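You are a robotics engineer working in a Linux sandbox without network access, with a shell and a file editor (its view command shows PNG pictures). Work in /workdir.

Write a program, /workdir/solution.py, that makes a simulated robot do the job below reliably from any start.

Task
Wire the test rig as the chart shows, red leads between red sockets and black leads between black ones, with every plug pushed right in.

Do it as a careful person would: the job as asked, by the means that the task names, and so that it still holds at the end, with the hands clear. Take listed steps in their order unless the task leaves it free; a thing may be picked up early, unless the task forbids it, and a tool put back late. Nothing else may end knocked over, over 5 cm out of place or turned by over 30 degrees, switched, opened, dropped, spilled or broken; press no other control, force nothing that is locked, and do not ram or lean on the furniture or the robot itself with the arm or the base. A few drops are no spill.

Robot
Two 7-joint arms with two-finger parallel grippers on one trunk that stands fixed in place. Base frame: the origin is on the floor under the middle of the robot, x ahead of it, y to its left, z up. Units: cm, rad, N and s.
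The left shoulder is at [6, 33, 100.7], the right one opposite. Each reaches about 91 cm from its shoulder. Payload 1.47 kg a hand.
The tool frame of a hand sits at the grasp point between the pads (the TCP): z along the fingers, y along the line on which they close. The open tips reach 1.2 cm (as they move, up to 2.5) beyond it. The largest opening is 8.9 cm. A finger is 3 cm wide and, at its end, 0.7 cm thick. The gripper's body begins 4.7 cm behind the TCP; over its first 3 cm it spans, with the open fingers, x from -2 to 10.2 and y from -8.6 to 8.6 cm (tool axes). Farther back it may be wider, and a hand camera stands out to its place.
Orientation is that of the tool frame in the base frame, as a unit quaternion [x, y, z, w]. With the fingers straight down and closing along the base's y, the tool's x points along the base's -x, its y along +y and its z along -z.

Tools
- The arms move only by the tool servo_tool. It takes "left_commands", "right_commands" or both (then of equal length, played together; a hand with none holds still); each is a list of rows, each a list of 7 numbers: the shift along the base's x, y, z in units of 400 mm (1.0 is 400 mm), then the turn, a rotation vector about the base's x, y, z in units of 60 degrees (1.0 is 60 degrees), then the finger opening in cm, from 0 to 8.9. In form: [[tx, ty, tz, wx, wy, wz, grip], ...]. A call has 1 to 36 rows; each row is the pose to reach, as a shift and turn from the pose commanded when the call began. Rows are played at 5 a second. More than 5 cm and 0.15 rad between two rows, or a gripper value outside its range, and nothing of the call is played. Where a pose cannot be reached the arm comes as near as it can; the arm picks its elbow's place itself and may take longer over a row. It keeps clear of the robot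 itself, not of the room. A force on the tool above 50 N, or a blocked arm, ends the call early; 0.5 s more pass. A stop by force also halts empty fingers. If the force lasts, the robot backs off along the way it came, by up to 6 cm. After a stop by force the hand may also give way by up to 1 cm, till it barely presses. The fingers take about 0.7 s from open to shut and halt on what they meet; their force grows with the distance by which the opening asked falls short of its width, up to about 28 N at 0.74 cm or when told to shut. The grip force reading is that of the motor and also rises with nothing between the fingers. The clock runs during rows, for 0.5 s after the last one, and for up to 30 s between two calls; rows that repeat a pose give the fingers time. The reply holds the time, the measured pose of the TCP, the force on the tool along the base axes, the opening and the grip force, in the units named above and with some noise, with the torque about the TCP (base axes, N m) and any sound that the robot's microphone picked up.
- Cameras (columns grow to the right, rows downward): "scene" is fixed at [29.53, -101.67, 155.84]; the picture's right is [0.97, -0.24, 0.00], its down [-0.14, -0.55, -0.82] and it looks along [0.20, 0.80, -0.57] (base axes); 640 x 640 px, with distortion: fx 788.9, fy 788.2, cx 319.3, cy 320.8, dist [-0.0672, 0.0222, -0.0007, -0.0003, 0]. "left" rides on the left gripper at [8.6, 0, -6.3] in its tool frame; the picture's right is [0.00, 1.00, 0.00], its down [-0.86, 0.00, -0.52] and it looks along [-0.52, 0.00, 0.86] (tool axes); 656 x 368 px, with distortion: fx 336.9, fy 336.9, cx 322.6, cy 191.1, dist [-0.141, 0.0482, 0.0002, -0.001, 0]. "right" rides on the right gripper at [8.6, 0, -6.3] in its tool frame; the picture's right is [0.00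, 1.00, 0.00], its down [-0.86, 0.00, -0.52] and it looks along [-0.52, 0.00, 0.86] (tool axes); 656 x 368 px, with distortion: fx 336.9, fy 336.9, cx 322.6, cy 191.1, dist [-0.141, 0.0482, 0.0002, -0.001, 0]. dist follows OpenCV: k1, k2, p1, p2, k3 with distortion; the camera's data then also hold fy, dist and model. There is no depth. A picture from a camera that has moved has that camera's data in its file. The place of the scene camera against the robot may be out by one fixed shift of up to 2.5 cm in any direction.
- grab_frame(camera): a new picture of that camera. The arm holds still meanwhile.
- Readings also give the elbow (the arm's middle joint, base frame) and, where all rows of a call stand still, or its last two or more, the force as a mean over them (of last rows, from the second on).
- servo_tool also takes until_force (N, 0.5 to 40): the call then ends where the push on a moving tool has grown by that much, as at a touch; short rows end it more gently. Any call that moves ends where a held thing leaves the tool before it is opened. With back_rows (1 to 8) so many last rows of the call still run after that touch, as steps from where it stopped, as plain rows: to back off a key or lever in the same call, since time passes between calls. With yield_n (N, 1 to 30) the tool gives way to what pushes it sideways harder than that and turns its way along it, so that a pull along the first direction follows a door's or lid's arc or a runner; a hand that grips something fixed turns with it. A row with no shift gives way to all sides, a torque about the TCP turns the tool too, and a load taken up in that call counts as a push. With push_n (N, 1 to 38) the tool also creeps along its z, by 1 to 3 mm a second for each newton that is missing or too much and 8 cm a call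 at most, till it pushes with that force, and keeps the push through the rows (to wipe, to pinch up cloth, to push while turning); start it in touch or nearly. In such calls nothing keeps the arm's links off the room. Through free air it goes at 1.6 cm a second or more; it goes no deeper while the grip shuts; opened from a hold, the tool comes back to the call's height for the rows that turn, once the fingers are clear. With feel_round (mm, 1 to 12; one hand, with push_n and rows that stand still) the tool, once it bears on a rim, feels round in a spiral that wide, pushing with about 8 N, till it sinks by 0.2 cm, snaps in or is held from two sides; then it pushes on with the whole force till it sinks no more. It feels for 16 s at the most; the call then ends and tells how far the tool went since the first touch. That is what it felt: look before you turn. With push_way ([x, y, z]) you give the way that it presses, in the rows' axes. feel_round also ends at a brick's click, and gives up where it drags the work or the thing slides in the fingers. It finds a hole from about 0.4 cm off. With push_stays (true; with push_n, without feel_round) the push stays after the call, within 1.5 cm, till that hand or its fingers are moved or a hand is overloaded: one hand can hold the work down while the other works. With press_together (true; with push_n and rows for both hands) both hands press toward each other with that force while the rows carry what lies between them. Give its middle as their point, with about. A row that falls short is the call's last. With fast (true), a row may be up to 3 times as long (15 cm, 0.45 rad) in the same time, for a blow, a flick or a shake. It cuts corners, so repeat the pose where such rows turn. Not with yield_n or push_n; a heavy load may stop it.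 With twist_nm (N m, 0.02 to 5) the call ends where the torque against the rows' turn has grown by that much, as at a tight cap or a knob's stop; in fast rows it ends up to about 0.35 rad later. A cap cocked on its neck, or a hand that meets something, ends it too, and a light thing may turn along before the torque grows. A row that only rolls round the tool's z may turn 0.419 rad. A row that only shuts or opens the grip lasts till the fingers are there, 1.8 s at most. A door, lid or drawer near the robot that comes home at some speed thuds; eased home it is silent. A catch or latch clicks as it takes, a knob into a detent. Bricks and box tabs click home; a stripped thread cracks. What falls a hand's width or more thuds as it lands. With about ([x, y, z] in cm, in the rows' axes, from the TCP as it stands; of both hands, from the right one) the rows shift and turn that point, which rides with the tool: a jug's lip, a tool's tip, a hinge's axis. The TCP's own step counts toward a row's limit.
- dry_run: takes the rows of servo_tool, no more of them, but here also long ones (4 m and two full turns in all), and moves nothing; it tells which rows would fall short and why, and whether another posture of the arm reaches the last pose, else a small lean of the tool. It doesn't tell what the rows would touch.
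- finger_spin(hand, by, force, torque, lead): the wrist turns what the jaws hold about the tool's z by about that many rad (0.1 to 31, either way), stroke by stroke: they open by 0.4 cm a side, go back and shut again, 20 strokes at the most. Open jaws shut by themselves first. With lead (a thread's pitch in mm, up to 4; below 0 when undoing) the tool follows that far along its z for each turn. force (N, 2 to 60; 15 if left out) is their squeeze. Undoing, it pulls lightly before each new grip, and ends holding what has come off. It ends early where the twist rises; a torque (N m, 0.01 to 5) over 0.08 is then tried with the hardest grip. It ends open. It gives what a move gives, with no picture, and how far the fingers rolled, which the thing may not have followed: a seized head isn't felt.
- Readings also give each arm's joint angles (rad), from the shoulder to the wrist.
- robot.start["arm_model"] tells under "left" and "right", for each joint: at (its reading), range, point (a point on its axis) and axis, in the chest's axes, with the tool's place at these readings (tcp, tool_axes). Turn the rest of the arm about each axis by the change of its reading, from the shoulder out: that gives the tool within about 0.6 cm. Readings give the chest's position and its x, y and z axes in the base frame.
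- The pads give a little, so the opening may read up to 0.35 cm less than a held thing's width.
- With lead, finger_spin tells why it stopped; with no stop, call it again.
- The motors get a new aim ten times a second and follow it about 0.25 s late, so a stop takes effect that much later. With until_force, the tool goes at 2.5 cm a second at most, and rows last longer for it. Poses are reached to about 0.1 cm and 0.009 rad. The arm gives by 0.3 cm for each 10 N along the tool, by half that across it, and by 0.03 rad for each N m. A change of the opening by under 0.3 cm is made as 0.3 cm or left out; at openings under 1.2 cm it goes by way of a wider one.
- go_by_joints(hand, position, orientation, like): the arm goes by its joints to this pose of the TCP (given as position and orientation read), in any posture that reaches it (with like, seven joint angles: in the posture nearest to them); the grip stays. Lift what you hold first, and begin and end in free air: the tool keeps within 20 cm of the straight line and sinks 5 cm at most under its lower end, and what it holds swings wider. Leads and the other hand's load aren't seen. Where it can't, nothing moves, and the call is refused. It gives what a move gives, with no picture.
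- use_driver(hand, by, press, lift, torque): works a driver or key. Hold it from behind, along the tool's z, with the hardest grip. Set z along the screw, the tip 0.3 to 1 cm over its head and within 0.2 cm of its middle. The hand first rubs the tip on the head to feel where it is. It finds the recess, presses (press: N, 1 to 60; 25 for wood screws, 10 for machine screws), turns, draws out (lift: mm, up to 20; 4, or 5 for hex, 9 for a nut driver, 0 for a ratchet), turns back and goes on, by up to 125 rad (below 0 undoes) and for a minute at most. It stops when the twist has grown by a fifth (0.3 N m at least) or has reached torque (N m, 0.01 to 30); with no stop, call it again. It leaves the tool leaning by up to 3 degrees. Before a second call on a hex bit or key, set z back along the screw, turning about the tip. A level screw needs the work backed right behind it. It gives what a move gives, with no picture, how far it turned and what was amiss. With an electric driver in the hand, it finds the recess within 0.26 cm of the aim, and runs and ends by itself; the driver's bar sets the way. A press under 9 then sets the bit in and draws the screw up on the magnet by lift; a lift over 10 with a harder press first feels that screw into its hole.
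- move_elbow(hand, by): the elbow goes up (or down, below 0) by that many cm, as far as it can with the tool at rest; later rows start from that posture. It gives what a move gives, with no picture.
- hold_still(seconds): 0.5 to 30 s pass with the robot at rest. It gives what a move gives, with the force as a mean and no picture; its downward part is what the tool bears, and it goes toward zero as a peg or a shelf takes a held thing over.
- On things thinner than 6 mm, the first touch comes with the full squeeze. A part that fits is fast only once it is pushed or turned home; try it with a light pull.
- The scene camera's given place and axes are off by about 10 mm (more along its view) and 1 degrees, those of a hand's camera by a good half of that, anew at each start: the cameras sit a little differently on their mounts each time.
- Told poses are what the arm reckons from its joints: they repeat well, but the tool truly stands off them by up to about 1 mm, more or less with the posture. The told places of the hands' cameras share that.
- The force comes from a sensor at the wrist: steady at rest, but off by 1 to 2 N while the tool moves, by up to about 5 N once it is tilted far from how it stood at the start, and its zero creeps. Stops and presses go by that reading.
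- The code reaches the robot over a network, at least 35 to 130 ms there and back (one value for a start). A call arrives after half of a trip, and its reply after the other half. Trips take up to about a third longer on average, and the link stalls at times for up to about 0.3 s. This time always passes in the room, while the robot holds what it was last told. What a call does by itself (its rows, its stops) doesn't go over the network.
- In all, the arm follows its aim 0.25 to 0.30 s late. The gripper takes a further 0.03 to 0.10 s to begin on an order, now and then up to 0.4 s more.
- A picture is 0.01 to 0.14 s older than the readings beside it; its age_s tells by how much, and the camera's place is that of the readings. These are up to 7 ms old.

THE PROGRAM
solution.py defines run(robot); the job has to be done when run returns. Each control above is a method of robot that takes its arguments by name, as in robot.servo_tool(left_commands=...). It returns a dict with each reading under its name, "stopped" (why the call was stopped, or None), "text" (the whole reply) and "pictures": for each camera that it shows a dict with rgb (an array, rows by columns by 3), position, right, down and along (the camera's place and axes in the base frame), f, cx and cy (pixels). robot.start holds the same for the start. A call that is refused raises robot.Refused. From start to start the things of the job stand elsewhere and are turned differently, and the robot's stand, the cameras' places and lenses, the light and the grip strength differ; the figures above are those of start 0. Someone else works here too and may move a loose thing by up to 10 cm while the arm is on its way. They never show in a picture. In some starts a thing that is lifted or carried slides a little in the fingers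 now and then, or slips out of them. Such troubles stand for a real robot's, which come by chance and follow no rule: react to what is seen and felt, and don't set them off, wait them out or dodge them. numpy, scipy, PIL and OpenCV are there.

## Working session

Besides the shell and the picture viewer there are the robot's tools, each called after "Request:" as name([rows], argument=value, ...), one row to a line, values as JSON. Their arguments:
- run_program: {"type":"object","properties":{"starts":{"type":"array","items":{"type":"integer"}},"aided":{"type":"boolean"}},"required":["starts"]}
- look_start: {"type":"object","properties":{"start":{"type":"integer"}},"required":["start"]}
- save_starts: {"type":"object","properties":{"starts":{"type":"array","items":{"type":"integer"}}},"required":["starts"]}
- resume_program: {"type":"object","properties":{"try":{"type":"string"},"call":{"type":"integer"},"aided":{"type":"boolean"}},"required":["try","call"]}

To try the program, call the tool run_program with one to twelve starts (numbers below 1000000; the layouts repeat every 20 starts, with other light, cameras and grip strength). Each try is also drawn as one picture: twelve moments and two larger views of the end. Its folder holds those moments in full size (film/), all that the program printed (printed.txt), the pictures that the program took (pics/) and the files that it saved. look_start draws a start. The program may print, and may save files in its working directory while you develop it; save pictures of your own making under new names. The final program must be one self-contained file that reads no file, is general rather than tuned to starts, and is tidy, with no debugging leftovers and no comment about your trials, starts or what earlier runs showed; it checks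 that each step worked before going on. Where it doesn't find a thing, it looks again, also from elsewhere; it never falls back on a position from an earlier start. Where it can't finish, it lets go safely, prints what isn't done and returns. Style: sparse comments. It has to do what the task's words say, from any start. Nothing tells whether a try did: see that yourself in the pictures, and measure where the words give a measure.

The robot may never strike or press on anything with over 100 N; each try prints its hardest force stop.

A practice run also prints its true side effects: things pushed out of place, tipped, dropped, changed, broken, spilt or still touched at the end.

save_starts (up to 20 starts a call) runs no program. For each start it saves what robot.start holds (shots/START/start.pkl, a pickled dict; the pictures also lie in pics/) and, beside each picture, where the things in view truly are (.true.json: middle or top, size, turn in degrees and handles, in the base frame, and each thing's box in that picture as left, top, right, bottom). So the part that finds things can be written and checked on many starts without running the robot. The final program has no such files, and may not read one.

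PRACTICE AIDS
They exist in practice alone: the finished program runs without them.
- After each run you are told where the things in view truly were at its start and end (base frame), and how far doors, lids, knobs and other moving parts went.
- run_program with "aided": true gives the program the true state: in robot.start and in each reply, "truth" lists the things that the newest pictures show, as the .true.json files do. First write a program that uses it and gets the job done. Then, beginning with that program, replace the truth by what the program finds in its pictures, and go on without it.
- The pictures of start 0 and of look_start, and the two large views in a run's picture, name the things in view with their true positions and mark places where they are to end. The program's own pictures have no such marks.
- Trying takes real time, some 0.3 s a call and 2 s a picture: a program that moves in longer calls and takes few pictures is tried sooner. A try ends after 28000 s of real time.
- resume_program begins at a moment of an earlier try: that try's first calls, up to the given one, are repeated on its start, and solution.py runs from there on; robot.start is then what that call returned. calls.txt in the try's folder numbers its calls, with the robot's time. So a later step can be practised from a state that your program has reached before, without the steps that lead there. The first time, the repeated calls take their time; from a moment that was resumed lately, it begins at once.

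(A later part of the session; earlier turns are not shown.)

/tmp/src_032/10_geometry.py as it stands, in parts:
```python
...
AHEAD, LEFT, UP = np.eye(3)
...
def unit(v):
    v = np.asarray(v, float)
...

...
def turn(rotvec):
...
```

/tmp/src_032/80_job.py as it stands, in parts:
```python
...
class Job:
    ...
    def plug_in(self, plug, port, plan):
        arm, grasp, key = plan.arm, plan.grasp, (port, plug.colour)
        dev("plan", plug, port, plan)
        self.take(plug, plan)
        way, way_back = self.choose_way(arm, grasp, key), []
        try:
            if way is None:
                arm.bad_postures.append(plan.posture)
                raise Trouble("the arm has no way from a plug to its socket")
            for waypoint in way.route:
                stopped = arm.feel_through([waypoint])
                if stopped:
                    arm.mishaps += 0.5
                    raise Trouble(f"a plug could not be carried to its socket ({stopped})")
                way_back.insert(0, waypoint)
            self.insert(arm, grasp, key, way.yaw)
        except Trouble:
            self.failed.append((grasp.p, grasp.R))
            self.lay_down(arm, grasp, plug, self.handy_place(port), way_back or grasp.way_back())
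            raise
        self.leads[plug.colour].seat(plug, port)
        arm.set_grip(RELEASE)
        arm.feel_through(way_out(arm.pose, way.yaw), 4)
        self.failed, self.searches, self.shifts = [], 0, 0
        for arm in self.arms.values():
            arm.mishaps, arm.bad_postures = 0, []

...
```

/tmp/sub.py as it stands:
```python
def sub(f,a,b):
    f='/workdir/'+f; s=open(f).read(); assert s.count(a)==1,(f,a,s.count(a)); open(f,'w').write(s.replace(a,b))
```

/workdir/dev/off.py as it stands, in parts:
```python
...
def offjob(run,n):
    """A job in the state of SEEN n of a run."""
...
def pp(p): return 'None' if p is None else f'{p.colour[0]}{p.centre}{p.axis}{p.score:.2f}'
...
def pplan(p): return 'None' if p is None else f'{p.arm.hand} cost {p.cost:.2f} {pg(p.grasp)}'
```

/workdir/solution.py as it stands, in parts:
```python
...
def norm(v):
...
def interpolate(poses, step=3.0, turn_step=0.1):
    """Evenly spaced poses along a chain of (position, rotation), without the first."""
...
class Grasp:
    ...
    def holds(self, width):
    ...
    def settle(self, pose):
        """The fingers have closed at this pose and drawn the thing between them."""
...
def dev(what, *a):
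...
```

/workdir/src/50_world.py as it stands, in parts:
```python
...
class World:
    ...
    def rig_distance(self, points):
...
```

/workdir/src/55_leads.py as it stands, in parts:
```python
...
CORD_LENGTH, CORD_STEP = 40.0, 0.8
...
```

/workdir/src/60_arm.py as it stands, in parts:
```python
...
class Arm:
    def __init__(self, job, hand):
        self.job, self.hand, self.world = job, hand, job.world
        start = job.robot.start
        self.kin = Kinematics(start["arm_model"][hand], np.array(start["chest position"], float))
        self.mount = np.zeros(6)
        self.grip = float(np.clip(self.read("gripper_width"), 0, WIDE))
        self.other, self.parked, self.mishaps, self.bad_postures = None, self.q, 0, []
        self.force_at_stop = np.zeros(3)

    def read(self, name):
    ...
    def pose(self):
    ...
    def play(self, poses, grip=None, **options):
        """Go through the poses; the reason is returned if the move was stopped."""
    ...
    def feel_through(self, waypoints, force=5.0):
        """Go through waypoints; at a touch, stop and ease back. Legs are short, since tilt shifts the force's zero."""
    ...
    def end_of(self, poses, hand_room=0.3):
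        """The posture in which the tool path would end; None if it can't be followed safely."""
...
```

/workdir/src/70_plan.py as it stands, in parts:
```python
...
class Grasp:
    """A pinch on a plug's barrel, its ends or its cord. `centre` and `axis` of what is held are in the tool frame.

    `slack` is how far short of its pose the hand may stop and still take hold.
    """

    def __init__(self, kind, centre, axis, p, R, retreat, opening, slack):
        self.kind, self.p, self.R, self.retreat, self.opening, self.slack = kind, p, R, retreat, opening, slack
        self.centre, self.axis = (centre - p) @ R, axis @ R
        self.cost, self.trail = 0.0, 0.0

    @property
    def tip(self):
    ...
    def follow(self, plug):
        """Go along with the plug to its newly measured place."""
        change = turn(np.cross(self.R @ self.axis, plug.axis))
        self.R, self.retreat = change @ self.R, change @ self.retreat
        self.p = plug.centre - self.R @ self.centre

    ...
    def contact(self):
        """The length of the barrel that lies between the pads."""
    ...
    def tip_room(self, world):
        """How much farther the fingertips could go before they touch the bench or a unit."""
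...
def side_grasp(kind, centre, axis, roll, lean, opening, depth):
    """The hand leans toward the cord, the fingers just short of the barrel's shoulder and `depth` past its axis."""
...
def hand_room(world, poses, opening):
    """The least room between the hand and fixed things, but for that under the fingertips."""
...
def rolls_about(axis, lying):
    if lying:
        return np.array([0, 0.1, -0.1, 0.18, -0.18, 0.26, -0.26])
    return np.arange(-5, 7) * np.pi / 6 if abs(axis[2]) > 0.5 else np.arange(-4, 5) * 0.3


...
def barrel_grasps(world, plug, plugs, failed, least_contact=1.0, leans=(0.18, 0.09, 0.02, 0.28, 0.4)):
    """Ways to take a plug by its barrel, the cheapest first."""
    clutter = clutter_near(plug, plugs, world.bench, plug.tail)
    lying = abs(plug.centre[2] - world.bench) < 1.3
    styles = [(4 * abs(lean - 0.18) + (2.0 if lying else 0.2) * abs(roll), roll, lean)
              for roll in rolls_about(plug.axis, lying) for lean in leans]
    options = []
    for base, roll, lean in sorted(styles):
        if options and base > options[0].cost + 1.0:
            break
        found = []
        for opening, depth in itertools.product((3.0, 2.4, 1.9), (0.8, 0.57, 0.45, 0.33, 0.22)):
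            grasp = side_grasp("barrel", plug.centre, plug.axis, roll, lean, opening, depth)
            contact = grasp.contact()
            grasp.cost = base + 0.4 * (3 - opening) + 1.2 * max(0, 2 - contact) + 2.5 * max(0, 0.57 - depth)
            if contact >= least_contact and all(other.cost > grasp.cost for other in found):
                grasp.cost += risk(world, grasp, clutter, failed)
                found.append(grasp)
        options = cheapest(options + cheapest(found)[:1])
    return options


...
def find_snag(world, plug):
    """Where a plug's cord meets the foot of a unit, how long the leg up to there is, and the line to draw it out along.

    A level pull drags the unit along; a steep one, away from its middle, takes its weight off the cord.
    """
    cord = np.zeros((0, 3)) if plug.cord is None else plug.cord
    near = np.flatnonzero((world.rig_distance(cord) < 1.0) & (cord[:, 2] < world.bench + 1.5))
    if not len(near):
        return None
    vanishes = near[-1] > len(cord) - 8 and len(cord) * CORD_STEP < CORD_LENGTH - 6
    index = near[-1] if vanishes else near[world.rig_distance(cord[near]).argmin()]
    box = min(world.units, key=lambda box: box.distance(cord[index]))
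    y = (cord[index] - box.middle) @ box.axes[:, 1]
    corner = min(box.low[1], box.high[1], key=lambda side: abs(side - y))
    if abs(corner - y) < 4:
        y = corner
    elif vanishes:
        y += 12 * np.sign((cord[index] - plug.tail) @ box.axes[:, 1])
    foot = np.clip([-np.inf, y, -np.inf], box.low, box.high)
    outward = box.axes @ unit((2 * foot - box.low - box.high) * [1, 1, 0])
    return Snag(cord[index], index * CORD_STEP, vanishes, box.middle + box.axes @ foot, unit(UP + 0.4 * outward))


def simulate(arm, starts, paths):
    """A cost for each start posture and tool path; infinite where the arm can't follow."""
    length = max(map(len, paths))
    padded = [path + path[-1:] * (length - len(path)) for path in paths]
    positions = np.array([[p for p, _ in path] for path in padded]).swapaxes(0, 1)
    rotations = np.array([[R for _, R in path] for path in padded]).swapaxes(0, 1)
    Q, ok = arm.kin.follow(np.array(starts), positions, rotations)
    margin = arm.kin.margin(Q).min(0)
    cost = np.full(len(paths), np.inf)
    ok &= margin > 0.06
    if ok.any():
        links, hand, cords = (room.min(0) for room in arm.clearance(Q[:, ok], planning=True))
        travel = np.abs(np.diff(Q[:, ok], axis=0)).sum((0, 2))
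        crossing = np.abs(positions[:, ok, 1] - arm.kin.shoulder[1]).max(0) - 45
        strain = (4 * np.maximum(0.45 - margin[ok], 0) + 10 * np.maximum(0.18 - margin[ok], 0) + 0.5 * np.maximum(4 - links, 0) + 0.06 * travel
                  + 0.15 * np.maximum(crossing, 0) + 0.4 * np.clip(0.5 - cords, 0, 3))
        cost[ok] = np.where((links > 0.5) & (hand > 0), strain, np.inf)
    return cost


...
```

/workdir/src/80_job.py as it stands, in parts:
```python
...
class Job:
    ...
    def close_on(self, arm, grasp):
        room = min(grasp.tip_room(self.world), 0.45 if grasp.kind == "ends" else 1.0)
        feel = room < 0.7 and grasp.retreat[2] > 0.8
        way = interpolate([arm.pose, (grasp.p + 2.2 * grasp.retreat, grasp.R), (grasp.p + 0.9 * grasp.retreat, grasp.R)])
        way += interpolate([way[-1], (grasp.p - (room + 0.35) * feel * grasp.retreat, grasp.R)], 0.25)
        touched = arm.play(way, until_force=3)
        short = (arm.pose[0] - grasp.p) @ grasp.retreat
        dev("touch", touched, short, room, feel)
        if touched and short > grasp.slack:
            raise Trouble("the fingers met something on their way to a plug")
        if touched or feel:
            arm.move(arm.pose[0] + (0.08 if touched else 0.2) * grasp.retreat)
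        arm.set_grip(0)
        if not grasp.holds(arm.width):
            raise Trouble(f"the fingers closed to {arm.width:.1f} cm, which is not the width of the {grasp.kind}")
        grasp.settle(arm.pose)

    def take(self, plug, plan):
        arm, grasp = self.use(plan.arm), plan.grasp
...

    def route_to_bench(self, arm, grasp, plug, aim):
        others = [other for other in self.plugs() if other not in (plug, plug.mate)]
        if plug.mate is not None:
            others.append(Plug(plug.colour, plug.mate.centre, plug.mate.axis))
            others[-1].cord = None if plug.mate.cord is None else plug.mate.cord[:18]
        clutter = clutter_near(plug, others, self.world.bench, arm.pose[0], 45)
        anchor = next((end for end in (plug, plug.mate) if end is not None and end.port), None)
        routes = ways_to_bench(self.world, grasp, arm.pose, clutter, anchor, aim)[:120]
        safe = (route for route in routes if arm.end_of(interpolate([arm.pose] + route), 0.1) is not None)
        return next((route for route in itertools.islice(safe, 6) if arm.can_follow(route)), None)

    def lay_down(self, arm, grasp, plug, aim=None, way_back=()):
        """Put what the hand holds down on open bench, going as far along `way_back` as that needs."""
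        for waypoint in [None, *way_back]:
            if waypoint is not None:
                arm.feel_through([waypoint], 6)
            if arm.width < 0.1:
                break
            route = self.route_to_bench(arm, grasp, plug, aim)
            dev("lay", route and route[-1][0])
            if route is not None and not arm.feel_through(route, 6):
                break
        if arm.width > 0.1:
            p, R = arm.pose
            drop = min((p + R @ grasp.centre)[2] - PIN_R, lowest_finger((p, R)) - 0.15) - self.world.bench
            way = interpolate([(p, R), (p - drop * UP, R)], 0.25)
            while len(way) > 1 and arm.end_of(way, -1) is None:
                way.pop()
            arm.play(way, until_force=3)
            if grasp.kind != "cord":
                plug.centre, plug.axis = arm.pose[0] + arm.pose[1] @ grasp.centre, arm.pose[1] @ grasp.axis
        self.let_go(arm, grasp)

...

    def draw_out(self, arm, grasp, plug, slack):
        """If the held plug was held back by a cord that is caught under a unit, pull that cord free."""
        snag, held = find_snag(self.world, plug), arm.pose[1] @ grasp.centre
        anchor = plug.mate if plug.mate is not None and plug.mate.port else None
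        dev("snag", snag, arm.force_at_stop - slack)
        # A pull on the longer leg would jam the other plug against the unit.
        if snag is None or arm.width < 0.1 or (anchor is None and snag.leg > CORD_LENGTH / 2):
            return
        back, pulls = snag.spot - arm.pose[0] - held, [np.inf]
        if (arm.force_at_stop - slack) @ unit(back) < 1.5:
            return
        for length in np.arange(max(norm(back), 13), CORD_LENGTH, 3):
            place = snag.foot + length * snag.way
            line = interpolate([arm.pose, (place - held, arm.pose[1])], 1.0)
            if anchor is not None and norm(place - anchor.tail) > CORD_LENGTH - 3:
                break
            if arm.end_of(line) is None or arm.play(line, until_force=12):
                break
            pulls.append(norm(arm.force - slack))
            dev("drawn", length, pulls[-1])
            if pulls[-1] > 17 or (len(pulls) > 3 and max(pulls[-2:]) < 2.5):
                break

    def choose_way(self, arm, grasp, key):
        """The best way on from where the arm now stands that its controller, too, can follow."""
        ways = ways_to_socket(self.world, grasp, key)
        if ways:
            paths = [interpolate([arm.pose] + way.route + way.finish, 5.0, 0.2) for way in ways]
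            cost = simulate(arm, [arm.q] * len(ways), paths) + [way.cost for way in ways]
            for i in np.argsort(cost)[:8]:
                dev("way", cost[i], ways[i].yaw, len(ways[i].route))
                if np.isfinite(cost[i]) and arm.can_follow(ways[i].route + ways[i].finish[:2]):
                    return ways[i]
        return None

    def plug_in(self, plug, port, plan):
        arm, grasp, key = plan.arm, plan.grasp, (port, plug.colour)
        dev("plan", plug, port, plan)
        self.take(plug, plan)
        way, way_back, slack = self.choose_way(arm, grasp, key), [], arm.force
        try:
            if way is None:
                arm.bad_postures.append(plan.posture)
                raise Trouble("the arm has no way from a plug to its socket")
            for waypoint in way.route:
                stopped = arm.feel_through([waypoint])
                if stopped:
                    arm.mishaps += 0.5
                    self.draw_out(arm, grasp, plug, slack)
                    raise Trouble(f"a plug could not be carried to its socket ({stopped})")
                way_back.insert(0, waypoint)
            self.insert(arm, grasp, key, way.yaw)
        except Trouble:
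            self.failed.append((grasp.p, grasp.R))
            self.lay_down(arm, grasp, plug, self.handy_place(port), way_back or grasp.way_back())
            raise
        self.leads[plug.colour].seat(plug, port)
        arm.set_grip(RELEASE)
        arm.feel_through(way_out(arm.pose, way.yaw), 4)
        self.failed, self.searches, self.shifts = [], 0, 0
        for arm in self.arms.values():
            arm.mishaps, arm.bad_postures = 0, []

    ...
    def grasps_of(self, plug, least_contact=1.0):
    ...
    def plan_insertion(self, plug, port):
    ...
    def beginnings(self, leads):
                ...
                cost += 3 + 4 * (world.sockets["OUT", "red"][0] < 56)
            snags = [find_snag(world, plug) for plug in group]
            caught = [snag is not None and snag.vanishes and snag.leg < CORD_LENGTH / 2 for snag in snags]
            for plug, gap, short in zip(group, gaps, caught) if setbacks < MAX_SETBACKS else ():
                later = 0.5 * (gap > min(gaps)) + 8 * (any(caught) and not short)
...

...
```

```bash
cd /workdir; export OMP_NUM_THREADS=1 OPENBLAS_NUM_THREADS=1; cat > /tmp/t4.py <<'E'
exec(open('/workdir/dev/off.py').read())
for s in (16,36,56,76):
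    job,st=offjob(f'runs/034_start{s}',1); w=job.world
    L=job.leads['black']; outer,inner=sorted([p for p in L.loose if p.centre[1]>40],key=lambda p:p.centre[0])
    print(s, w.bench, inner.centre)
    res=[]
    for skew in (0,0.15,0.25,0.35):
      res=[]
      for roll,lean,opening,depth in itertools.product(np.arange(-0.34,0.35,0.04),(-0.05,0.02,0.055,0.09,0.135,0.18,0.28,0.4),(1.9+2*skew,),(0.33,0.22,0.12)):
        ax=turn(skew*UP)@inner.axis
        g=side_grasp('barrel',inner.centre,ax,roll,lean,opening,depth)
        tr=g.tip_room(w)
        if tr<0.03: continue
        way=g.p+np.arange(0,8,1.3)[:,None]*g.retreat
        res.append((round(hand_room(w,[(p,g.R) for p in way],opening),2),depth,round(roll,2),lean,round(g.contact(),1)))
      print('  skew',skew,[tuple(map(float,max([r for r in res if r[1]==d and r[4]>0.6],default=()))) for d in (0.33,0.22,0.12)])
E
python /tmp/t4.py; sed -n 1,60p src/50_world.py
```

```text
16 74.10885937101429 [52.8  48.27 74.65]
  skew 0 [(-0.31, 0.33, -0.06, 0.02, 2.4), (0.17, 0.22, -0.14, 0.02, 2.4), (0.47, 0.12, -0.18, 0.02, 2.4)]
  skew 0.15 [(-0.25, 0.33, -0.02, -0.05, 2.4), (0.1, 0.22, -0.14, 0.02, 2.4), (0.4, 0.12, -0.18, 0.02, 2.4)]
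  skew 0.25 [(0.11, 0.33, -0.02, -0.05, 2.4), (0.13, 0.22, -0.06, -0.05, 2.4), (0.4, 0.12, -0.14, -0.05, 2.4)]
  skew 0.35 [(0.55, 0.33, -0.02, -0.05, 2.4), (0.54, 0.22, -0.02, -0.05, 2.4), (0.54, 0.12, -0.02, -0.05, 2.4)]
36 74.11511328861589 [52.53 48.34 74.66]
  skew 0 [(-0.03, 0.33, -0.1, 0.02, 2.4), (0.26, 0.22, -0.14, 0.02, 2.4), (0.74, 0.12, -0.22, 0.055, 1.1)]
  skew 0.15 [(-0.17, 0.33, -0.02, -0.05, 2.4), (0.21, 0.22, -0.14, 0.02, 2.4), (0.5, 0.12, -0.18, 0.02, 2.4)]
  skew 0.25 [(-0.09, 0.33, 0.06, 0.02, 2.4), (0.22, 0.22, -0.14, 0.02, 2.4), (0.51, 0.12, -0.18, 0.02, 2.4)]
  skew 0.35 [(0.29, 0.33, 0.02, 0.02, 2.4), (0.57, 0.22, -0.06, -0.05, 2.4), (0.62, 0.12, -0.1, -0.05, 2.4)]
56 74.20119408779173 [52.63 48.27 74.73]
  skew 0 [(-0.27, 0.33, -0.06, 0.02, 2.4), (0.24, 0.22, -0.14, 0.02, 2.4), (0.73, 0.12, -0.22, 0.055, 1.1)]
  skew 0.15 [(-0.3, 0.33, -0.06, 0.02, 2.4), (0.18, 0.22, -0.14, 0.02, 2.4), (0.48, 0.12, -0.18, 0.02, 2.4)]
  skew 0.25 [(-0.12, 0.33, 0.06, 0.02, 2.4), (0.2, 0.22, -0.14, 0.02, 2.4), (0.48, 0.12, -0.18, 0.02, 2.4)]
  skew 0.35 [(0.28, 0.33, 0.02, 0.02, 2.4), (0.56, 0.22, -0.06, -0.05, 2.4), (0.6, 0.12, -0.1, -0.05, 2.4)]
76 74.09387511525797 [52.65 48.37 74.67]
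  skew 0 [(-0.06, 0.33, -0.1, 0.02, 2.4), (0.47, 0.22, -0.18, 0.02, 2.4), (0.77, 0.12, -0.22, 0.02, 2.4)]
  skew 0.15 [(-0.1, 0.33, -0.1, 0.02, 2.4), (0.41, 0.22, -0.18, 0.02, 2.4), (0.71, 0.12, -0.22, 0.02, 2.4)]
  skew 0.25 [(-0.03, 0.33, -0.02, -0.05, 2.4), (0.22, 0.22, -0.06, -0.05, 2.4), (0.71, 0.12, -0.22, 0.02, 2.4)]
  skew 0.35 [(0.31, 0.33, 0.02, 0.02, 2.4), (0.56, 0.22, -0.06, -0.05, 2.4), (0.62, 0.12, -0.1, -0.05, 2.4)]
# ---------------------------------------------------------------- the rig and the room

# Each unit: its ports, its top's extent about them (back, front, left, right) and its height.
UNITS = ((PORTS[:1], (10.6, 3.4, 14.3, 5.5), 6.3),
         (PORTS[1:4], (8.6, 3.4, 13.3, 13.5), 5.8),
         (PORTS[4:], (13.6, 3.4, 13.3, 14.6), 7.8))
NOMINAL_BENCH = 74.0


class Unit:
    """One box of the rig. Its frame lies in its top, amid its sockets."""
    CELL, MARGIN = 0.15, 80

    def __init__(self, ports, extent, height, sockets):
        keys = list(itertools.product(ports, COLOURS))
        places = np.array([sockets[key] for key in keys])
        back, front, left, right = extent
        self.low, self.high = np.array([-front, -right, -height]), np.array([back, left, 0.0])
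        side = places[0] - places[-1]
        self.put(places.mean(0), np.arctan2(-side[0], side[1]))
        self.local = dict(zip(keys, (places - self.middle) @ self.axes * [1, 1, 0]))
        self.pattern = None

    def put(self, middle, yaw):
        self.middle, self.yaw, self.axes = middle, yaw, turn(yaw * UP)

    def sockets(self):
        return {key: self.middle + self.axes @ place for key, place in self.local.items()}

    def distance(self, points):
        return box_distance((points - self.middle) @ self.axes, self.low, self.high)

    def top_view(self, views):
        """The fine detail in the plane of the top, seen from straight above."""
        rim = self.CELL * self.MARGIN
        grid = level_grid(self.low[0] - rim, self.high[0] + rim, self.low[1] - rim, self.high[1] + rim, 0, self.CELL)
        points = self.middle + grid @ self.axes.T
        total, weight = np.zeros((2,) + grid.shape[:2], np.float32)
        for view in views:
            seen = (view.sample(view.free, points) > 0.99).astype(np.float32)
            level = np.log(view.sample(view.rgb[..., 1].astype(np.float32), points) + 20)
            around = cv2.GaussianBlur(level * seen, (0, 0), 4) / (cv2.GaussianBlur(seen, (0, 0), 4) + 1e-4)
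            seen *= (30 / np.maximum(norm(points - view.p), 20)) ** 4
            total += seen * np.clip(cv2.GaussianBlur(level, (0, 0), 0.7) - around, -0.4, 0.4)
            weight += seen
        return total / (weight + 0.05)

    def learn(self, views):
        self.pattern = self.top_view(views)[self.MARGIN:-self.MARGIN, self.MARGIN:-self.MARGIN].copy()

    def track(self, views):
        """Find the top's print again; True if the unit has moved."""
        image, m = self.top_view(views), self.MARGIN
        image += np.random.default_rng(0).normal(0, 0.01, image.shape).astype(np.float32)
        pivot = tuple(float(m - self.low[k] / self.CELL) for k in (1, 0))

        def match(angle):
            turned = cv2.warpAffine(image, cv2.getRotationMatrix2D(pivot, -np.degrees(angle), 1), image.shape[::-1])
            return cv2.matchTemplate(turned, self.pattern, cv2.TM_CCOEFF_NORMED)
```

```bash
cd /workdir; export OMP_NUM_THREADS=1 OPENBLAS_NUM_THREADS=1; cat > /tmp/t5.py <<'E'
exec(open('/workdir/dev/off.py').read())
for s in (56,76):
    job,st=offjob(f'runs/034_start{s}',1); w=job.world
    L=job.leads['black']
    for p in sorted([p for p in L.loose if p.centre[1]>40],key=lambda p:p.centre[0]):
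        print(s,len(p.cord)); print(np.c_[p.cord,w.rig_distance(p.cord)][-12:].T)
E
python /tmp/t5.py; cat src/57_pairing.py | sed -n 95,228p
```

```text
56 27
[[54.14 54.44 54.74 55.03 55.41 55.71 56.09 56.63 57.3  58.09 58.85 59.53]
 [33.21 32.46 31.72 30.98 30.28 29.53 28.83 28.24 27.8  27.69 27.94 28.36]
 [74.33 74.32 74.32 74.32 74.33 74.33 74.34 74.34 74.31 74.33 74.39 74.42]
 [ 2.26  1.94  1.61  1.29  0.88  0.56  0.7   1.26  1.67  1.75  1.48  1.03]]
56 20
[[55.97 56.18 56.36 56.4  56.36 56.37 56.38 56.37 56.36 56.36 56.3  56.31]
 [40.13 39.43 38.77 38.17 37.6  37.08 36.56 36.12 35.67 35.22 34.71 34.16]
 [74.82 75.15 75.56 76.09 76.65 77.26 77.87 78.53 79.19 79.86 80.47 81.05]
 [ 0.66  0.43  0.23  0.17  0.19  0.16  0.13  0.13  0.12  0.11  0.15  0.57]]
76 28
[[54.42 54.72 55.1  55.47 55.77 56.12 56.64 57.29 58.08 58.84 59.48 59.98]
 [32.59 31.85 31.14 30.43 29.69 28.98 28.37 27.9  27.77 27.98 28.45 29.06]
 [74.34 74.33 74.28 74.22 74.21 74.28 74.32 74.34 74.4  74.5  74.38 74.24]
 [ 1.94  1.61  1.22  0.82  0.49  0.67  1.25  1.69  1.8   1.56  1.07  0.44]]
76 20
[[56.12 56.36 56.44 56.45 56.43 56.42 56.4  56.39 56.37 56.31 56.33 56.35]
 [40.2  39.44 38.92 38.43 38.01 37.59 37.17 36.75 36.32 35.85 35.37 34.9 ]
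 [74.27 74.32 74.92 75.55 76.23 76.91 77.59 78.27 78.95 79.59 80.23 80.88]
 [ 0.5   0.23  0.13  0.11  0.12  0.12  0.12  0.12  0.12  0.17  0.13  0.41]]
            socket = self.world.sockets[port, self.colour]
            plug.centre, plug.axis = socket + BARREL_L / 2 * UP, -UP
            if self.is_empty(views, socket):
                print(f"The {self.colour} plug is no longer in {port}.")
                self.unseat(plug)
        most = len(PORTS) + 3 - len(self.seated)
        fresh = [plug for plug in find_plugs(views, self.world, self.colour) if plug.score > 0.55][:most]
        kept = []
        for old in self.loose:
            same = [new for new in fresh if norm(new.centre - old.centre) < 1.2 and new.axis @ old.axis > 0.85]
            sight = sum(visibility(view, self.world, self.colour, np.array([old.tail, old.tip])).min() > 0.9
                        and norm(view.p - old.centre) < 46 for view in views)
            if same:
                fresh.remove(same[0])
                if sight >= 2 or same[0].score > old.score:
                    old.centre, old.axis, old.score = same[0].centre, same[0].axis, same[0].score
            thick = thickness(views, self.world, self.colour, old.centre)
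            if same or (sight < 2 and (thick is None or thick > 0.3)):
                kept.append(old)
        self.loose = sorted(kept + fresh, key=lambda plug: -plug.score)[:most]
        self.pair(views, fresh)
        for a, b in CHART:
            if a in self.seated and b in self.seated:
                self.follow_arch(views, self.seated[a], self.seated[b])

    def follow_arch(self, views, a, b):
        """Trace the cord of a finished lead, from both ends where it can't be followed all the way."""
        ends = [end for end in (a, b) if self.in_sight(views, end.tail)]
        if all(end.cord is not None and support(views, self.world, self.colour, end.cord) > 0.8 for end in ends):
            return
        for end in ends:
            other = b if end is a else a
            arrivals, end.cord = trace(views, self.world, end, [other] + self.loose)
            dev("arch", end, other, arrivals)
            if other in arrivals:
                end.cord, other.cord = arrivals[other][1], arrivals[other][1][::-1]
                return

    def pair(self, views, fresh):
        ends = self.open_ends() + self.loose
        weights, cords = {}, {}
        for a, b in itertools.combinations(ends, 2):
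            gap = norm(a.tail - b.tail)
            if gap < CORD_LENGTH + 3 and not (a.port and b.port):
                weight = sum(np.clip((plug.score - 0.65) * 5, -0.6, 0.4) for plug in (a, b))
                side_by_side = gap < 6.5 and a.axis @ b.axis > 0.8 and a.centre[2] < self.world.bench + 2
                weight += 0.8 * side_by_side + 0.5 * (a.mate is b) * min(a.surety, 4)
                weights[frozenset((a, b))] = weight + 0.6 * (b in fresh and a.mate is not None and a.mate not in ends)
        for plug in ends:
            whole = plug.cord is not None and len(plug.cord) > 35 and plug.mate in ends
            if whole and support(views, self.world, self.colour, plug.cord) > 0.8:
                continue
            if not self.in_sight(views, plug.tail):
                continue
            arrivals, cords[plug] = trace(views, self.world, plug, [end for end in ends if end is not plug])
            for end, (fit, path) in arrivals.items():
                if fit > 0.07 and frozenset((plug, end)) in weights:
                    weights[frozenset((plug, end))] += 1.75 + 3 * fit
                    cords[plug, end] = path
        total, pairs = best_pairs(ends, weights)
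        for plug in ends:
            plug.mate, plug.surety, plug.cord = None, 0.0, cords.get(plug, plug.cord)
        for a, b in pairs:
            a.mate, b.mate = b, a
            a.surety = b.surety = total - best_pairs(ends, {**weights, frozenset((a, b)): 0})[0]
            for one, other in ((a, b), (b, a)):
                if (one, other) in cords:
                    one.cord, other.cord = cords[one, other], cords[one, other][::-1]
        self.loose = [plug for plug in self.loose if plug.mate is not None or plug.score > 0.66]


# ---------------------------------------------------------------- the held plug

def fit_held(view, pose, centre, axis):
    """The held plug's centre and axis in the tool frame, from the edges seen between the fingers.

    Its distance from the camera can't be seen and is kept. Also returns how clear the edges were.
    """
    p, R = pose
    image = np.log(cv2.GaussianBlur(view.rgb.astype(np.float32), (0, 0), 0.6) + 12)
    eye, side = (view.p - p) @ R, np.eye(3)[1]
    tip = centre + axis * (BARREL_L / 2 + PIN_L)
    ray = unit(tip - eye)
    down = np.cross(ray, side)

    def edges(shift, tilt, lateral):
        a = turn(tilt[:, None] * side) @ axis
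        c = tip + shift[:, None] * down + lateral[:, None] * side - a * (BARREL_L / 2 + PIN_L)
        near = np.cross(a, side)

        def contrast(along, rims, across_way):
            """Rims are (toward the camera, sideways); across_way is (down, sideways) for each."""
            rims, across_way = np.array(rims), np.array(across_way)
            points = (c + along * a)[:, None] + rims[:, :1] * near[:, None] + rims[:, 1:] * side
            gap = 0.045 * (across_way[:, :1] * down + across_way[:, 1:] * side)
            lower, upper = (view.project(p + (points + way * gap) @ R.T)[0] for way in (1, -1))
            return ((lookup(image, lower) - lookup(image, upper)) * view.inside(lower, 0)[..., None]).mean(1)

        def arc(radius, angles):
            return ([[radius * np.cos(t), radius * np.sin(t)] for t in angles],
                    [[np.cos(t), 0.85 * np.sin(t)] for t in angles])

        front = contrast(BARREL_L / 2, *arc(BARREL_R, (-0.9, -0.7, -0.5, 0.5, 0.7, 0.9)))
        rear = contrast(-BARREL_L / 2, *arc(BARREL_R, (-0.7, -0.45, -0.2, 0, 0.2, 0.45, 0.7)))
        pin = contrast(BARREL_L / 2 + PIN_L - 0.1, *arc(PIN_R - 0.03, (-1.5, -0.9, -0.3, 0.3, 0.9, 1.5)))
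        clear = np.sqrt(1.2 * np.tanh(np.maximum(np.c_[front[:, 1:].mean(1), -rear[:, 0], pin[:, 2]], 0) / 1.2))
        # The barrel's side is smooth, so an edge across it speaks against the pose.
        rough = np.max([np.abs(contrast(along, *arc(BARREL_R, (-0.4, 0, 0.4)))).max(1)
                        for along in np.arange(-1.1, 1.15, 0.14)], 0)
        return clear.sum(1) - 1.5 * rough - 0.8 * tilt ** 2 - 0.15 * shift ** 2 - 2 * lateral ** 2, c, a, clear

    best = np.zeros(3)
    for spans, counts in (((1.4, 0.45, 0.12), (95, 31, 3)), ((0.05, 0.04, 0.08), (9, 9, 9))):
        grid = np.meshgrid(*[middle + np.linspace(-s, s, n) for middle, s, n in zip(best, spans, counts)])
        grid = np.array([g.ravel() for g in grid])
        score, centres, axes, clear = edges(*grid)
        i = int(score.argmax())
        best = grid[:, i]
    return centres[i], axes[i], clear[i]


def find_hole(view, socket, reach=0.9):
    """The socket's hole, a dark spot in a bright ring, near where it should be; and how clear it is."""
    if not view.inside(view.project(socket)[0], 8):
        return socket, 0.0
    level = np.log(view.rgb[..., 1].astype(np.float32) + 12)
    grid = level_grid(-reach, reach, -reach, reach, 0, 0.025).reshape(-1, 3) + socket
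    spokes = np.array([heading(t) for t in np.arange(12) * np.pi / 6])
    hole, ring, cap = (view.sample(level, grid[:, None] + r * spokes) for r in (0.1, 0.28, 0.48))
    score = np.sort(ring - 0.7 * hole - 0.3 * cap, 1)[:, :9].mean(1)
    score[~view.inside(view.project(grid)[0], 7)] = 0
    return grid[score.argmax()], float(score.max())
```

```bash
cd /workdir; export OMP_NUM_THREADS=1 OPENBLAS_NUM_THREADS=1; rm -rf /tmp/src_034; cp -r src /tmp/src_034; cat > /tmp/e1.py <<'E'
exec(open('/tmp/sub.py').read())
f='src/70_plan.py'
sub(f,'''    `slack` is how far short of its pose the hand may stop and still take hold.
''','''    `slack` is how far short of its pose the hand may stop and still take hold; `skew` is how far the closing
    fingers will turn the plug on the bench.
''')
sub(f,"self.cost, self.trail = 0.0, 0.0","self.cost, self.trail, self.skew = 0.0, 0.0, 0.0")
sub(f,"change = turn(np.cross(self.R @ self.axis, plug.axis))","change = turn(np.cross(self.R @ self.axis, turn(self.skew * UP) @ plug.axis))")
sub(f,"return np.array([0, 0.1, -0.1, 0.18, -0.18, 0.26, -0.26])","return np.array([0, 0.08, -0.08, 0.14, -0.14, 0.19, -0.19, 0.26, -0.26])")
sub(f,'''    styles = [(4 * abs(lean - 0.18) + (2.0 if lying else 0.2) * abs(roll), roll, lean)
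              for roll in rolls_about(plug.axis, lying) for lean in leans]
    options = []
    for base, roll, lean in sorted(styles):
        if options and base > options[0].cost + 1.0:
            break
        found = []
        for opening, depth in itertools.product((3.0, 2.4, 1.9), (0.8, 0.57, 0.45, 0.33, 0.22)):
            grasp = side_grasp("barrel", plug.centre, plug.axis, roll, lean, opening, depth)
            contact = grasp.contact()
''','''    styles = [(4 * abs(lean - 0.18) + (2.0 if lying else 0.2) * abs(roll) + 4 * abs(skew), roll, lean, skew)
              for roll, lean in itertools.product(rolls_about(plug.axis, lying), leans)
              for skew in ((0, 0.35, -0.35) if lying and abs(roll) < 0.1 else (0,))]
    options = []
    for base, roll, lean, skew in sorted(styles):
        if options and base > options[0].cost + (0.0 if skew else 1.0):
            continue
        found, axis = [], turn(skew * UP) @ plug.axis
        for opening, depth in itertools.product((3.0, 2.4, 1.9), (0.8, 0.57, 0.45, 0.33, 0.22)):
            grasp = side_grasp("barrel", plug.centre, axis, roll, lean, opening + 2 * abs(skew), depth)
            grasp.skew, contact = skew, grasp.contact()
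''')
sub(f,'''    near = np.flatnonzero((world.rig_distance(cord) < 1.0) & (cord[:, 2] < world.bench + 1.5))
    if not len(near):
        return None
    vanishes = near[-1] > len(cord) - 8 and len(cord) * CORD_STEP < CORD_LENGTH - 6
    index = near[-1] if vanishes else near[world.rig_distance(cord[near]).argmin()]
''','''    gaps = world.rig_distance(cord)
    near = np.flatnonzero((gaps < 1.3) & (cord[:, 2] < world.bench + 1.5))
    if not len(near):
        return None
    vanishes = gaps[-7:].min() < 1.3 and len(cord) * CORD_STEP < CORD_LENGTH - 6
    index = near[-1] if vanishes else near[gaps[near].argmin()]
''')
sub(f,'''def simulate(arm, starts, paths):''','''def snag_to_draw(world, plug):
    """The plug's snag, unless it is on the longer leg: a pull on that would jam the other plug against the unit."""
    snag, mate = find_snag(world, plug), plug.mate
    if snag is None or (mate is not None and mate.port):
        return snag
    other = mate and find_snag(world, mate)
    return snag if snag.leg <= min(CORD_LENGTH / 2, other.leg if other else np.inf) else None


def simulate(arm, starts, paths):''')
f='src/80_job.py'
sub(f,"snag, held = find_snag(self.world, plug), arm.pose[1] @ grasp.centre","snag, held = snag_to_draw(self.world, plug), arm.pose[1] @ grasp.centre")
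sub(f,'''        # A pull on the longer leg would jam the other plug against the unit.
        if snag is None or arm.width < 0.1 or (anchor is None and snag.leg > CORD_LENGTH / 2):
''','''        if snag is None or arm.width < 0.1:
''')
sub(f,'''            snags = [find_snag(world, plug) for plug in group]
            caught = [snag is not None and snag.vanishes and snag.leg < CORD_LENGTH / 2 for snag in snags]
''','''            caught = [snag is not None and snag.vanishes for snag in (snag_to_draw(world, plug) for plug in group)]
''')
E
python /tmp/e1.py; cat > /tmp/t3.py <<'E'
exec(open('/workdir/dev/off.py').read())
for s in (16,36,56,76):
    job,st=offjob(f'runs/034_start{s}',1); w=job.world
    L=job.leads['black']; ps=sorted([p for p in L.loose if p.centre[1]>40],key=lambda p:p.centre[0])
    for p in ps:
        sn=snag_to_draw(w,p); print(s,pp(p),len(p.cord),sn and (sn.spot,round(sn.leg,1),bool(sn.vanishes)))
    outer,inner=ps
    t=time.time(); G=job.grasps_of(inner); print('   ',round(time.time()-t,2),[(round(float(g.cost),2),g.skew,round(g.opening,1)) for g in G[:4]])
    for port in ('OUT','IN'):
        t=time.time(); P=job.plan_insertion(inner,port); print('   ',port,round(time.time()-t,1),pplan(P)[:140],P and P.grasp.skew)
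E
python /tmp/t3.py
```

```text
16 b[48.91 46.67 74.65][-0.37  0.93  0.01]0.87 28 None
16 b[52.8  48.27 74.65][-0.38  0.92  0.02]0.86 12 (array([56.47, 39.08, 75.05]), np.float64(8.0), True)
    0.6 [(3.31, 0, 1.9), (3.66, 0.35, 3.1), (4.04, 0.35, 3.7)]
    OUT 1.5 left cost 7.85 barrel 4.04 retreat [-0.05 -0.07  1.  ] axis [-1.   -0.    0.02] centre [-0.5   0.    2.34] open 3.7 trail 0 0.35
    IN 1.3 None None
36 b[48.65 46.73 74.65][-0.38  0.92  0.02]0.83 28 None
36 b[52.53 48.34 74.66][-0.39  0.92  0.01]0.89 10 (array([56.33, 39.44, 74.25]), np.float64(7.2), True)
    0.6 [(3.09, 0, 1.9), (3.37, 0.35, 3.7), (3.84, 0.35, 3.7)]
    OUT 1.5 left cost 7.77 barrel 3.37 retreat [ 0.   -0.01  1.  ] axis [-1.   -0.    0.02] centre [-0.51 -0.    2.11] open 3.7 trail 0 0.35
    IN 1.3 None None
56 b[48.75 46.64 74.73][-0.38  0.93  0.  ]0.88 27 None
56 b[52.63 48.27 74.73][-0.37  0.93  0.  ]0.81 20 (array([56.36, 38.77, 75.56]), np.float64(8.0), True)
    0.6 [(3.15, 0, 1.9), (3.43, 0.35, 3.7), (3.91, 0.35, 3.7)]
    OUT 1.5 left cost 7.85 barrel 3.43 retreat [ 0. -0.  1.] axis [-1.    0.    0.02] centre [-0.51 -0.    2.11] open 3.7 trail 0 0.35
    IN 1.2 None None
76 b[48.77 46.77 74.65][-0.38  0.92  0.01]0.89 28 None
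76 b[52.65 48.37 74.67][-0.38  0.92 -0.  ]0.87 20 (array([56.45, 38.43, 75.55]), np.float64(8.8), True)
    0.62 [(2.5, 0, 1.9), (3.15, 0, 1.9), (3.19, 0, 1.9), (3.36, 0.35, 3.7)]
    OUT 1.9 left cost 7.15 barrel 3.15 retreat [-0.18 -0.07  0.98] axis [-1.    0.    0.09] centre [-0.5   0.    2.48] open 1.9 trail 0 0
    IN 1.6 left cost 6.09 barrel 3.15 retreat [-0.18 -0.07  0.98] axis [-1.    0.    0.09] centre [-0.5   0.    2.48] open 1.9 trail 0 0
```

```bash
cd /workdir; export OMP_NUM_THREADS=1 OPENBLAS_NUM_THREADS=1; cat > /tmp/e2.py <<'E'
exec(open('/tmp/sub.py').read())
f='src/80_job.py'
sub(f,'''        grasp.settle(arm.pose)
''','''        grasp.settle(arm.pose)
        arm.force_at_grasp = arm.force
''')
sub(f,'''            if route is not None and not arm.feel_through(route, 6):
                break
''','''            if route is not None and not self.carry(arm, grasp, plug, route, 6):
                break
''')
s=open(f).read()
a=s.index("    def draw_out("); b=s.index("    def choose_way(")
s=s[:a]+s[b:]
new='''    def draw_out(self, arm, grasp, plug):
        """If the held plug was held back by a cord that is caught under a unit, pull that cord free."""
        snag, held = snag_to_draw(self.world, plug), arm.pose[1] @ grasp.centre
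        dev("snag", snag, arm.force_at_stop - arm.force_at_grasp)
        if snag is None or grasp.kind != "barrel" or not grasp.holds(arm.width):
            return
        back, pulls = snag.spot - arm.pose[0] - held, [np.inf]
        if (arm.force_at_stop - arm.force_at_grasp) @ unit(back) < 1.5:
            return
        plug.cord = None
        for length in np.arange(max(norm(back), 13), CORD_LENGTH, 3):
            place = snag.foot + length * snag.way
            line = interpolate([arm.pose, (place - held, arm.pose[1])], 1.0)
            if plug.mate is not None and plug.mate.port and norm(place - plug.mate.tail) > CORD_LENGTH - 3:
                break
            if arm.end_of(line) is None or arm.play(line, until_force=12):
                break
            pulls.append(norm(arm.force - arm.force_at_grasp))
            dev("drawn", length, pulls[-1])
            if pulls[-1] > 17 or (len(pulls) > 3 and max(pulls[-2:]) < 2.5):
                break

    def carry(self, arm, grasp, plug, waypoints, force=5.0):
        stopped = arm.feel_through(waypoints, force)
        if stopped:
            self.draw_out(arm, grasp, plug)
        return stopped

'''
a=s.index("    def route_to_bench(")
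s=s[:a]+new+s[a:]
open(f,'w').write(s)
sub(f,"way, way_back, slack = self.choose_way(arm, grasp, key), [], arm.force","way, way_back = self.choose_way(arm, grasp, key), []")
sub(f,'''                stopped = arm.feel_through([waypoint])
                if stopped:
                    arm.mishaps += 0.5
                    self.draw_out(arm, grasp, plug, slack)
''','''                stopped = self.carry(arm, grasp, plug, [waypoint])
                if stopped:
                    arm.mishaps += 0.5
''')
sub('src/60_arm.py',"self.force_at_stop = np.zeros(3)","self.force_at_grasp = self.force_at_stop = np.zeros(3)")
E
python /tmp/e2.py; cat dev/build.sh; sh dev/build.sh; cat dev/probe_only.py >> solution.py; python -c "import ast;ast.parse(open('solution.py').read())"
```

```text
#!/bin/sh
cd /workdir; cat src/*.py dev/devwrap.py > solution.py; python3 -m py_compile solution.py && echo built
built
```

Request:
run_program(starts=[16,36,56,76], aided=true)

```text
start 16: the program ran to its end; ended at 603 s after 248 calls; force stops 0; side effects: none; picture: runs/035_start16/film.png
truly, at the start (base frame, cm): red test lead middle [47.7, 23.9, 74.3]; red banana plug middle [46.0, 36.4, 74.6], turned 84.0 degrees; red banana plug middle [50.2, 36.2, 74.6], turned 176.0 degrees; black test lead middle [55.4, 36.3, 74.3]; black banana plug middle [48.6, 47.0, 74.6], turned -158.0 degrees; black banana plug middle [52.5, 48.6, 74.6], turned -157.0 degrees; red test lead middle [50.8, 5.7, 74.3]; red banana plug middle [48.0, 18.5, 74.6], turned 178.0 degrees; red banana plug middle [52.4, 17.7, 74.6], turned -171.0 degrees; black test lead middle [50.4, -1.5, 74.4]; black banana plug middle [41.7, 7.9, 74.6], turned 34.0 degrees; black banana plug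 middle [45.4, 10.0, 74.7], turned 23.0 degrees; red test lead middle [36.0, -30.5, 74.0]; red banana plug middle [40.3, -18.6, 74.6], turned -31.0 degrees; red banana plug middle [43.9, -20.8, 74.6], turned -30.0 degrees; black test lead middle [52.9, -24.8, 74.3]
truly, at the end (base frame, cm): red test lead middle [48.8, 23.9, 74.3]; red banana plug middle [46.0, 36.4, 74.7], turned 2.0 degrees; red banana plug middle [54.0, 36.0, 74.7], turned 165.0 degrees; black test lead middle [60.1, 24.8, 81.1]; black banana plug middle [61.2, 18.8, 80.8], turned 69.0 degrees; black banana plug middle [61.2, 32.1, 81.3], turned -61.0 degrees; red test lead middle [51.6, 5.6, 74.3]; red banana plug middle [53.4, 17.3, 74.7], turned -27.0 degrees; red banana plug middle [55.4, 17.8, 74.7], turned 155.0 degrees; black test lead middle [50.4, -1.5, 74.4]; black banana plug middle [41.7, 7.9, 74.7], turned 35.0 degrees; black banana plug middle [45.5, 10.0, 74.7], turned 21.0 degrees; red test lead middle [36.0, -30.5, 74.0]; red banana plug middle [40.3, -18.6, 74.6], turned -31.0 degrees; red banana plug middle [43.9, -20.8, 74.6], turned -30.0 degrees; black test lead middle [52.9, -24.8, 74.3]
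OUT-IN, black: a plug could not be carried to its socket (stopped in r | TRACK OUT 0.93 0.12 [ 1.2 -1.2  0. ] 0.108 MOVED | OUT-IN, black: a plug is no longer where it was seen | SHIFT b[51.23 40.78 74.72][0.13 0.99 0.03]0.92 left cost 1.36 grasp 0. | PUSHED 1.84 True | OUT-IN, black: the arm has no way from a plug to its socket | PUSHED 1.94 True | TRACK OUT 0.17 0.00 [  1.05 -12.     0.  ] -0.15010.14 10.49 7.34 10.1 1.04 0.55 pushes 2 shifts 1 strokes 0 leant 0 troubles 3 guards 0 drawn 6 the black lead from LOW to WOOFER. the red lead from OUT to IN.

start 36: the program ran to its end; ended at 527 s after 203 calls; force stops 0; side effects: none; picture: runs/035_start36/film.png
truly, at the start (base frame, cm): red test lead middle [47.6, 23.9, 74.3]; red banana plug middle [46.0, 36.4, 74.6], turned 84.0 degrees; red banana plug middle [50.2, 36.3, 74.6], turned 176.0 degrees; black test lead middle [55.3, 36.3, 74.3]; black banana plug middle [48.6, 47.0, 74.6], turned -158.0 degrees; black banana plug middle [52.5, 48.6, 74.6], turned -157.0 degrees; red test lead middle [50.8, 5.7, 74.3]; red banana plug middle [48.0, 18.5, 74.6], turned 178.0 degrees; red banana plug middle [52.4, 17.8, 74.6], turned -171.0 degrees; black test lead middle [50.4, -1.4, 74.4]; black banana plug middle [41.7, 7.9, 74.6], turned 35.0 degrees; black banana plug middle [45.4, 10.1, 74.7], turned 23.0 degrees; red test lead middle [36.0, -30.5, 74.0]; red banana plug middle [40.3, -18.6, 74.6], turned -30.0 degrees; red banana plug middle [43.9, -20.8, 74.6], turned -30.0 degrees; black test lead middle [52.9, -24.8, 74.3]
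truly, at the end (base frame, cm): red test lead middle [47.7, 24.4, 74.3]; red banana plug middle [46.0, 36.4, 74.7], turned 180.0 degrees; red banana plug middle [50.7, 37.3, 74.7], turned 153.0 degrees; black test lead middle [64.9, 27.1, 85.2]; black banana plug middle [61.0, 32.3, 81.3], turned -63.0 degrees; black banana plug middle [61.2, 18.8, 80.8], turned 33.0 degrees; red test lead middle [50.9, 6.0, 74.3]; red banana plug middle [48.7, 18.9, 74.7], turned -12.0 degrees; red banana plug middle [52.4, 17.8, 74.6], turned -171.0 degrees; black test lead middle [50.5, -1.4, 74.4]; black banana plug middle [41.7, 7.9, 74.7], turned 35.0 degrees; black banana plug middle [45.5, 10.1, 74.7], turned 16.0 degrees; red test lead middle [36.0, -30.5, 74.0]; red banana plug middle [40.3, -18.6, 74.6], turned -30.0 degrees; red banana plug middle [43.9, -20.8, 74.6], turned -30.0 degrees; black test lead middle [52.9, -24.8, 74.3]
OUT-IN, black: a plug could not be carried to its socket (stopped in r | TRACK OUT 0.93 0.18 [ 1.05 -1.05  0.  ] 0.096 MOVED | SHIFT b[42.48 18.76 74.68][-0.74 -0.67  0.03]0.92 right cost 2.19 gras | PUSHED 1.43 True | PUSHED 1.55 True9.11 4.68 9.42 9.16 11.53 0.51 0.42 pushes 2 shifts 1 strokes 0 leant 0 troubles 1 guards 0 drawn 7 the black lead from LOW to WOOFER. the red lead from OUT to IN.

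start 56: the program ran to its end; ended at 545 s after 221 calls; force stops 0; side effects: none; picture: runs/035_start56/film.png
truly, at the start (base frame, cm): red test lead middle [47.7, 23.9, 74.3]; red banana plug middle [46.0, 36.4, 74.6], turned 84.0 degrees; red banana plug middle [50.2, 36.2, 74.6], turned 176.0 degrees; black test lead middle [55.4, 36.3, 74.3]; black banana plug middle [48.6, 47.0, 74.6], turned -158.0 degrees; black banana plug middle [52.5, 48.6, 74.6], turned -157.0 degrees; red test lead middle [50.8, 5.7, 74.3]; red banana plug middle [48.0, 18.5, 74.6], turned 178.0 degrees; red banana plug middle [52.4, 17.7, 74.6], turned -171.0 degrees; black test lead middle [50.4, -1.5, 74.4]; black banana plug middle [41.7, 7.9, 74.6], turned 34.0 degrees; black banana plug middle [45.4, 10.0, 74.7], turned 23.0 degrees; red test lead middle [36.0, -30.5, 74.0]; red banana plug middle [40.3, -18.6, 74.6], turned -31.0 degrees; red banana plug middle [43.9, -20.8, 74.6], turned -30.0 degrees; black test lead middle [52.9, -24.8, 74.3]
truly, at the end (base frame, cm): red test lead middle [48.8, 24.3, 74.3]; red banana plug middle [46.0, 36.6, 74.7], turned 173.0 degrees; red banana plug middle [53.0, 36.7, 74.7], turned -9.0 degrees; black test lead middle [60.2, 27.1, 84.4]; black banana plug middle [61.2, 18.8, 80.8], turned 147.0 degrees; black banana plug middle [61.1, 32.2, 81.3], turned 96.0 degrees; red test lead middle [50.8, 5.7, 74.3]; red banana plug middle [48.0, 18.5, 74.7], turned 20.0 degrees; red banana plug middle [52.4, 17.7, 74.7], turned -171.0 degrees; black test lead middle [50.4, -1.5, 74.4]; black banana plug middle [41.7, 7.9, 74.6], turned 34.0 degrees; black banana plug middle [45.4, 10.0, 74.7], turned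 23.0 degrees; red test lead middle [36.0, -30.5, 74.0]; red banana plug middle [40.3, -18.6, 74.6], turned -31.0 degrees; red banana plug middle [43.9, -20.8, 74.6], turned -30.0 degrees; black test lead middle [52.9, -24.8, 74.3]
OUT-IN, black: a plug could not be carried to its socket (stopped in r | TRACK OUT 0.93 0.11 [ 1.05 -1.2   0.  ] 0.102 MOVED | SHIFT b[54.33 39.3  74.82][-0.23  0.97 -0.01]0.86 left cost 2.87 grasp | PUSHED 1.68 True | SHIFT b[43.74 20.54 74.68][-0.97  0.26 -0.01]0.86 left cost 0.77 grasp | PUSHED 1.97 True9.25 9.42 6.8 10.29 9.44 0.91 0.99 pushes 2 shifts 2 strokes 0 leant 0 troubles 1 guards 0 drawn 7 the black lead from LOW to WOOFER. the red lead from OUT to IN.

start 76: the program ran to its end; ended at 462 s after 213 calls; force stops 0; side effects: none; picture: runs/035_start76/film.png
truly, at the start (base frame, cm): red test lead middle [47.6, 23.9, 74.3]; red banana plug middle [46.0, 36.4, 74.6], turned 84.0 degrees; red banana plug middle [50.2, 36.3, 74.6], turned 176.0 degrees; black test lead middle [55.3, 36.3, 74.3]; black banana plug middle [48.6, 47.0, 74.6], turned -158.0 degrees; black banana plug middle [52.5, 48.6, 74.6], turned -157.0 degrees; red test lead middle [50.8, 5.7, 74.3]; red banana plug middle [48.0, 18.5, 74.6], turned 178.0 degrees; red banana plug middle [52.4, 17.8, 74.6], turned -171.0 degrees; black test lead middle [50.4, -1.4, 74.4]; black banana plug middle [41.7, 7.9, 74.6], turned 35.0 degrees; black banana plug middle [45.4, 10.1, 74.7], turned 23.0 degrees; red test lead middle [36.0, -30.5, 74.0]; red banana plug middle [40.3, -18.6, 74.6], turned -30.0 degrees; red banana plug middle [43.9, -20.8, 74.6], turned -30.0 degrees; black test lead middle [52.9, -24.8, 74.3]
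truly, at the end (base frame, cm): red test lead middle [47.7, 24.1, 74.3]; red banana plug middle [46.5, 36.9, 74.7], turned 38.0 degrees; red banana plug middle [50.1, 36.2, 74.7], turned 177.0 degrees; black test lead middle [58.8, 24.4, 87.0]; black banana plug middle [62.1, 31.6, 81.3], turned 111.0 degrees; black banana plug middle [61.2, 18.8, 80.8], turned 94.0 degrees; red test lead middle [50.8, 5.7, 74.3]; red banana plug middle [48.0, 18.5, 74.6], turned 178.0 degrees; red banana plug middle [52.4, 17.8, 74.7], turned -171.0 degrees; black test lead middle [50.4, -1.4, 74.4]; black banana plug middle [41.7, 7.9, 74.6], turned 35.0 degrees; black banana plug middle [45.4, 10.1, 74.7], turned 23.0 degrees; red test lead middle [36.0, -30.5, 74.0]; red banana plug middle [40.3, -18.6, 74.6], turned -30.0 degrees; red banana plug middle [43.9, -20.8, 74.6], turned -30.0 degrees; black test lead middle [52.9, -24.8, 74.3]
OUT-IN, black: a plug could not be carried to its socket (stopped in r | TRACK OUT 0.91 0.01 [ 1.8  -1.95  0.  ] 0.174 MOVED | SHIFT b[51.67 36.95 74.73][ 0.07  1.   -0.01]0.80 left cost 2.28 grasp | PUSHED 1.69 True | SHIFT b[44.26 34.21 74.72][-0.81  0.59 -0.04]0.84 left cost 0.94 grasp | PUSHED 1.74 True7.86 11.43 11.98 1.43 1.42 pushes 2 shifts 2 strokes 0 leant 0 troubles 1 guards 0 drawn 5 the black lead from LOW to WOOFER. the red lead from OUT to IN.
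```

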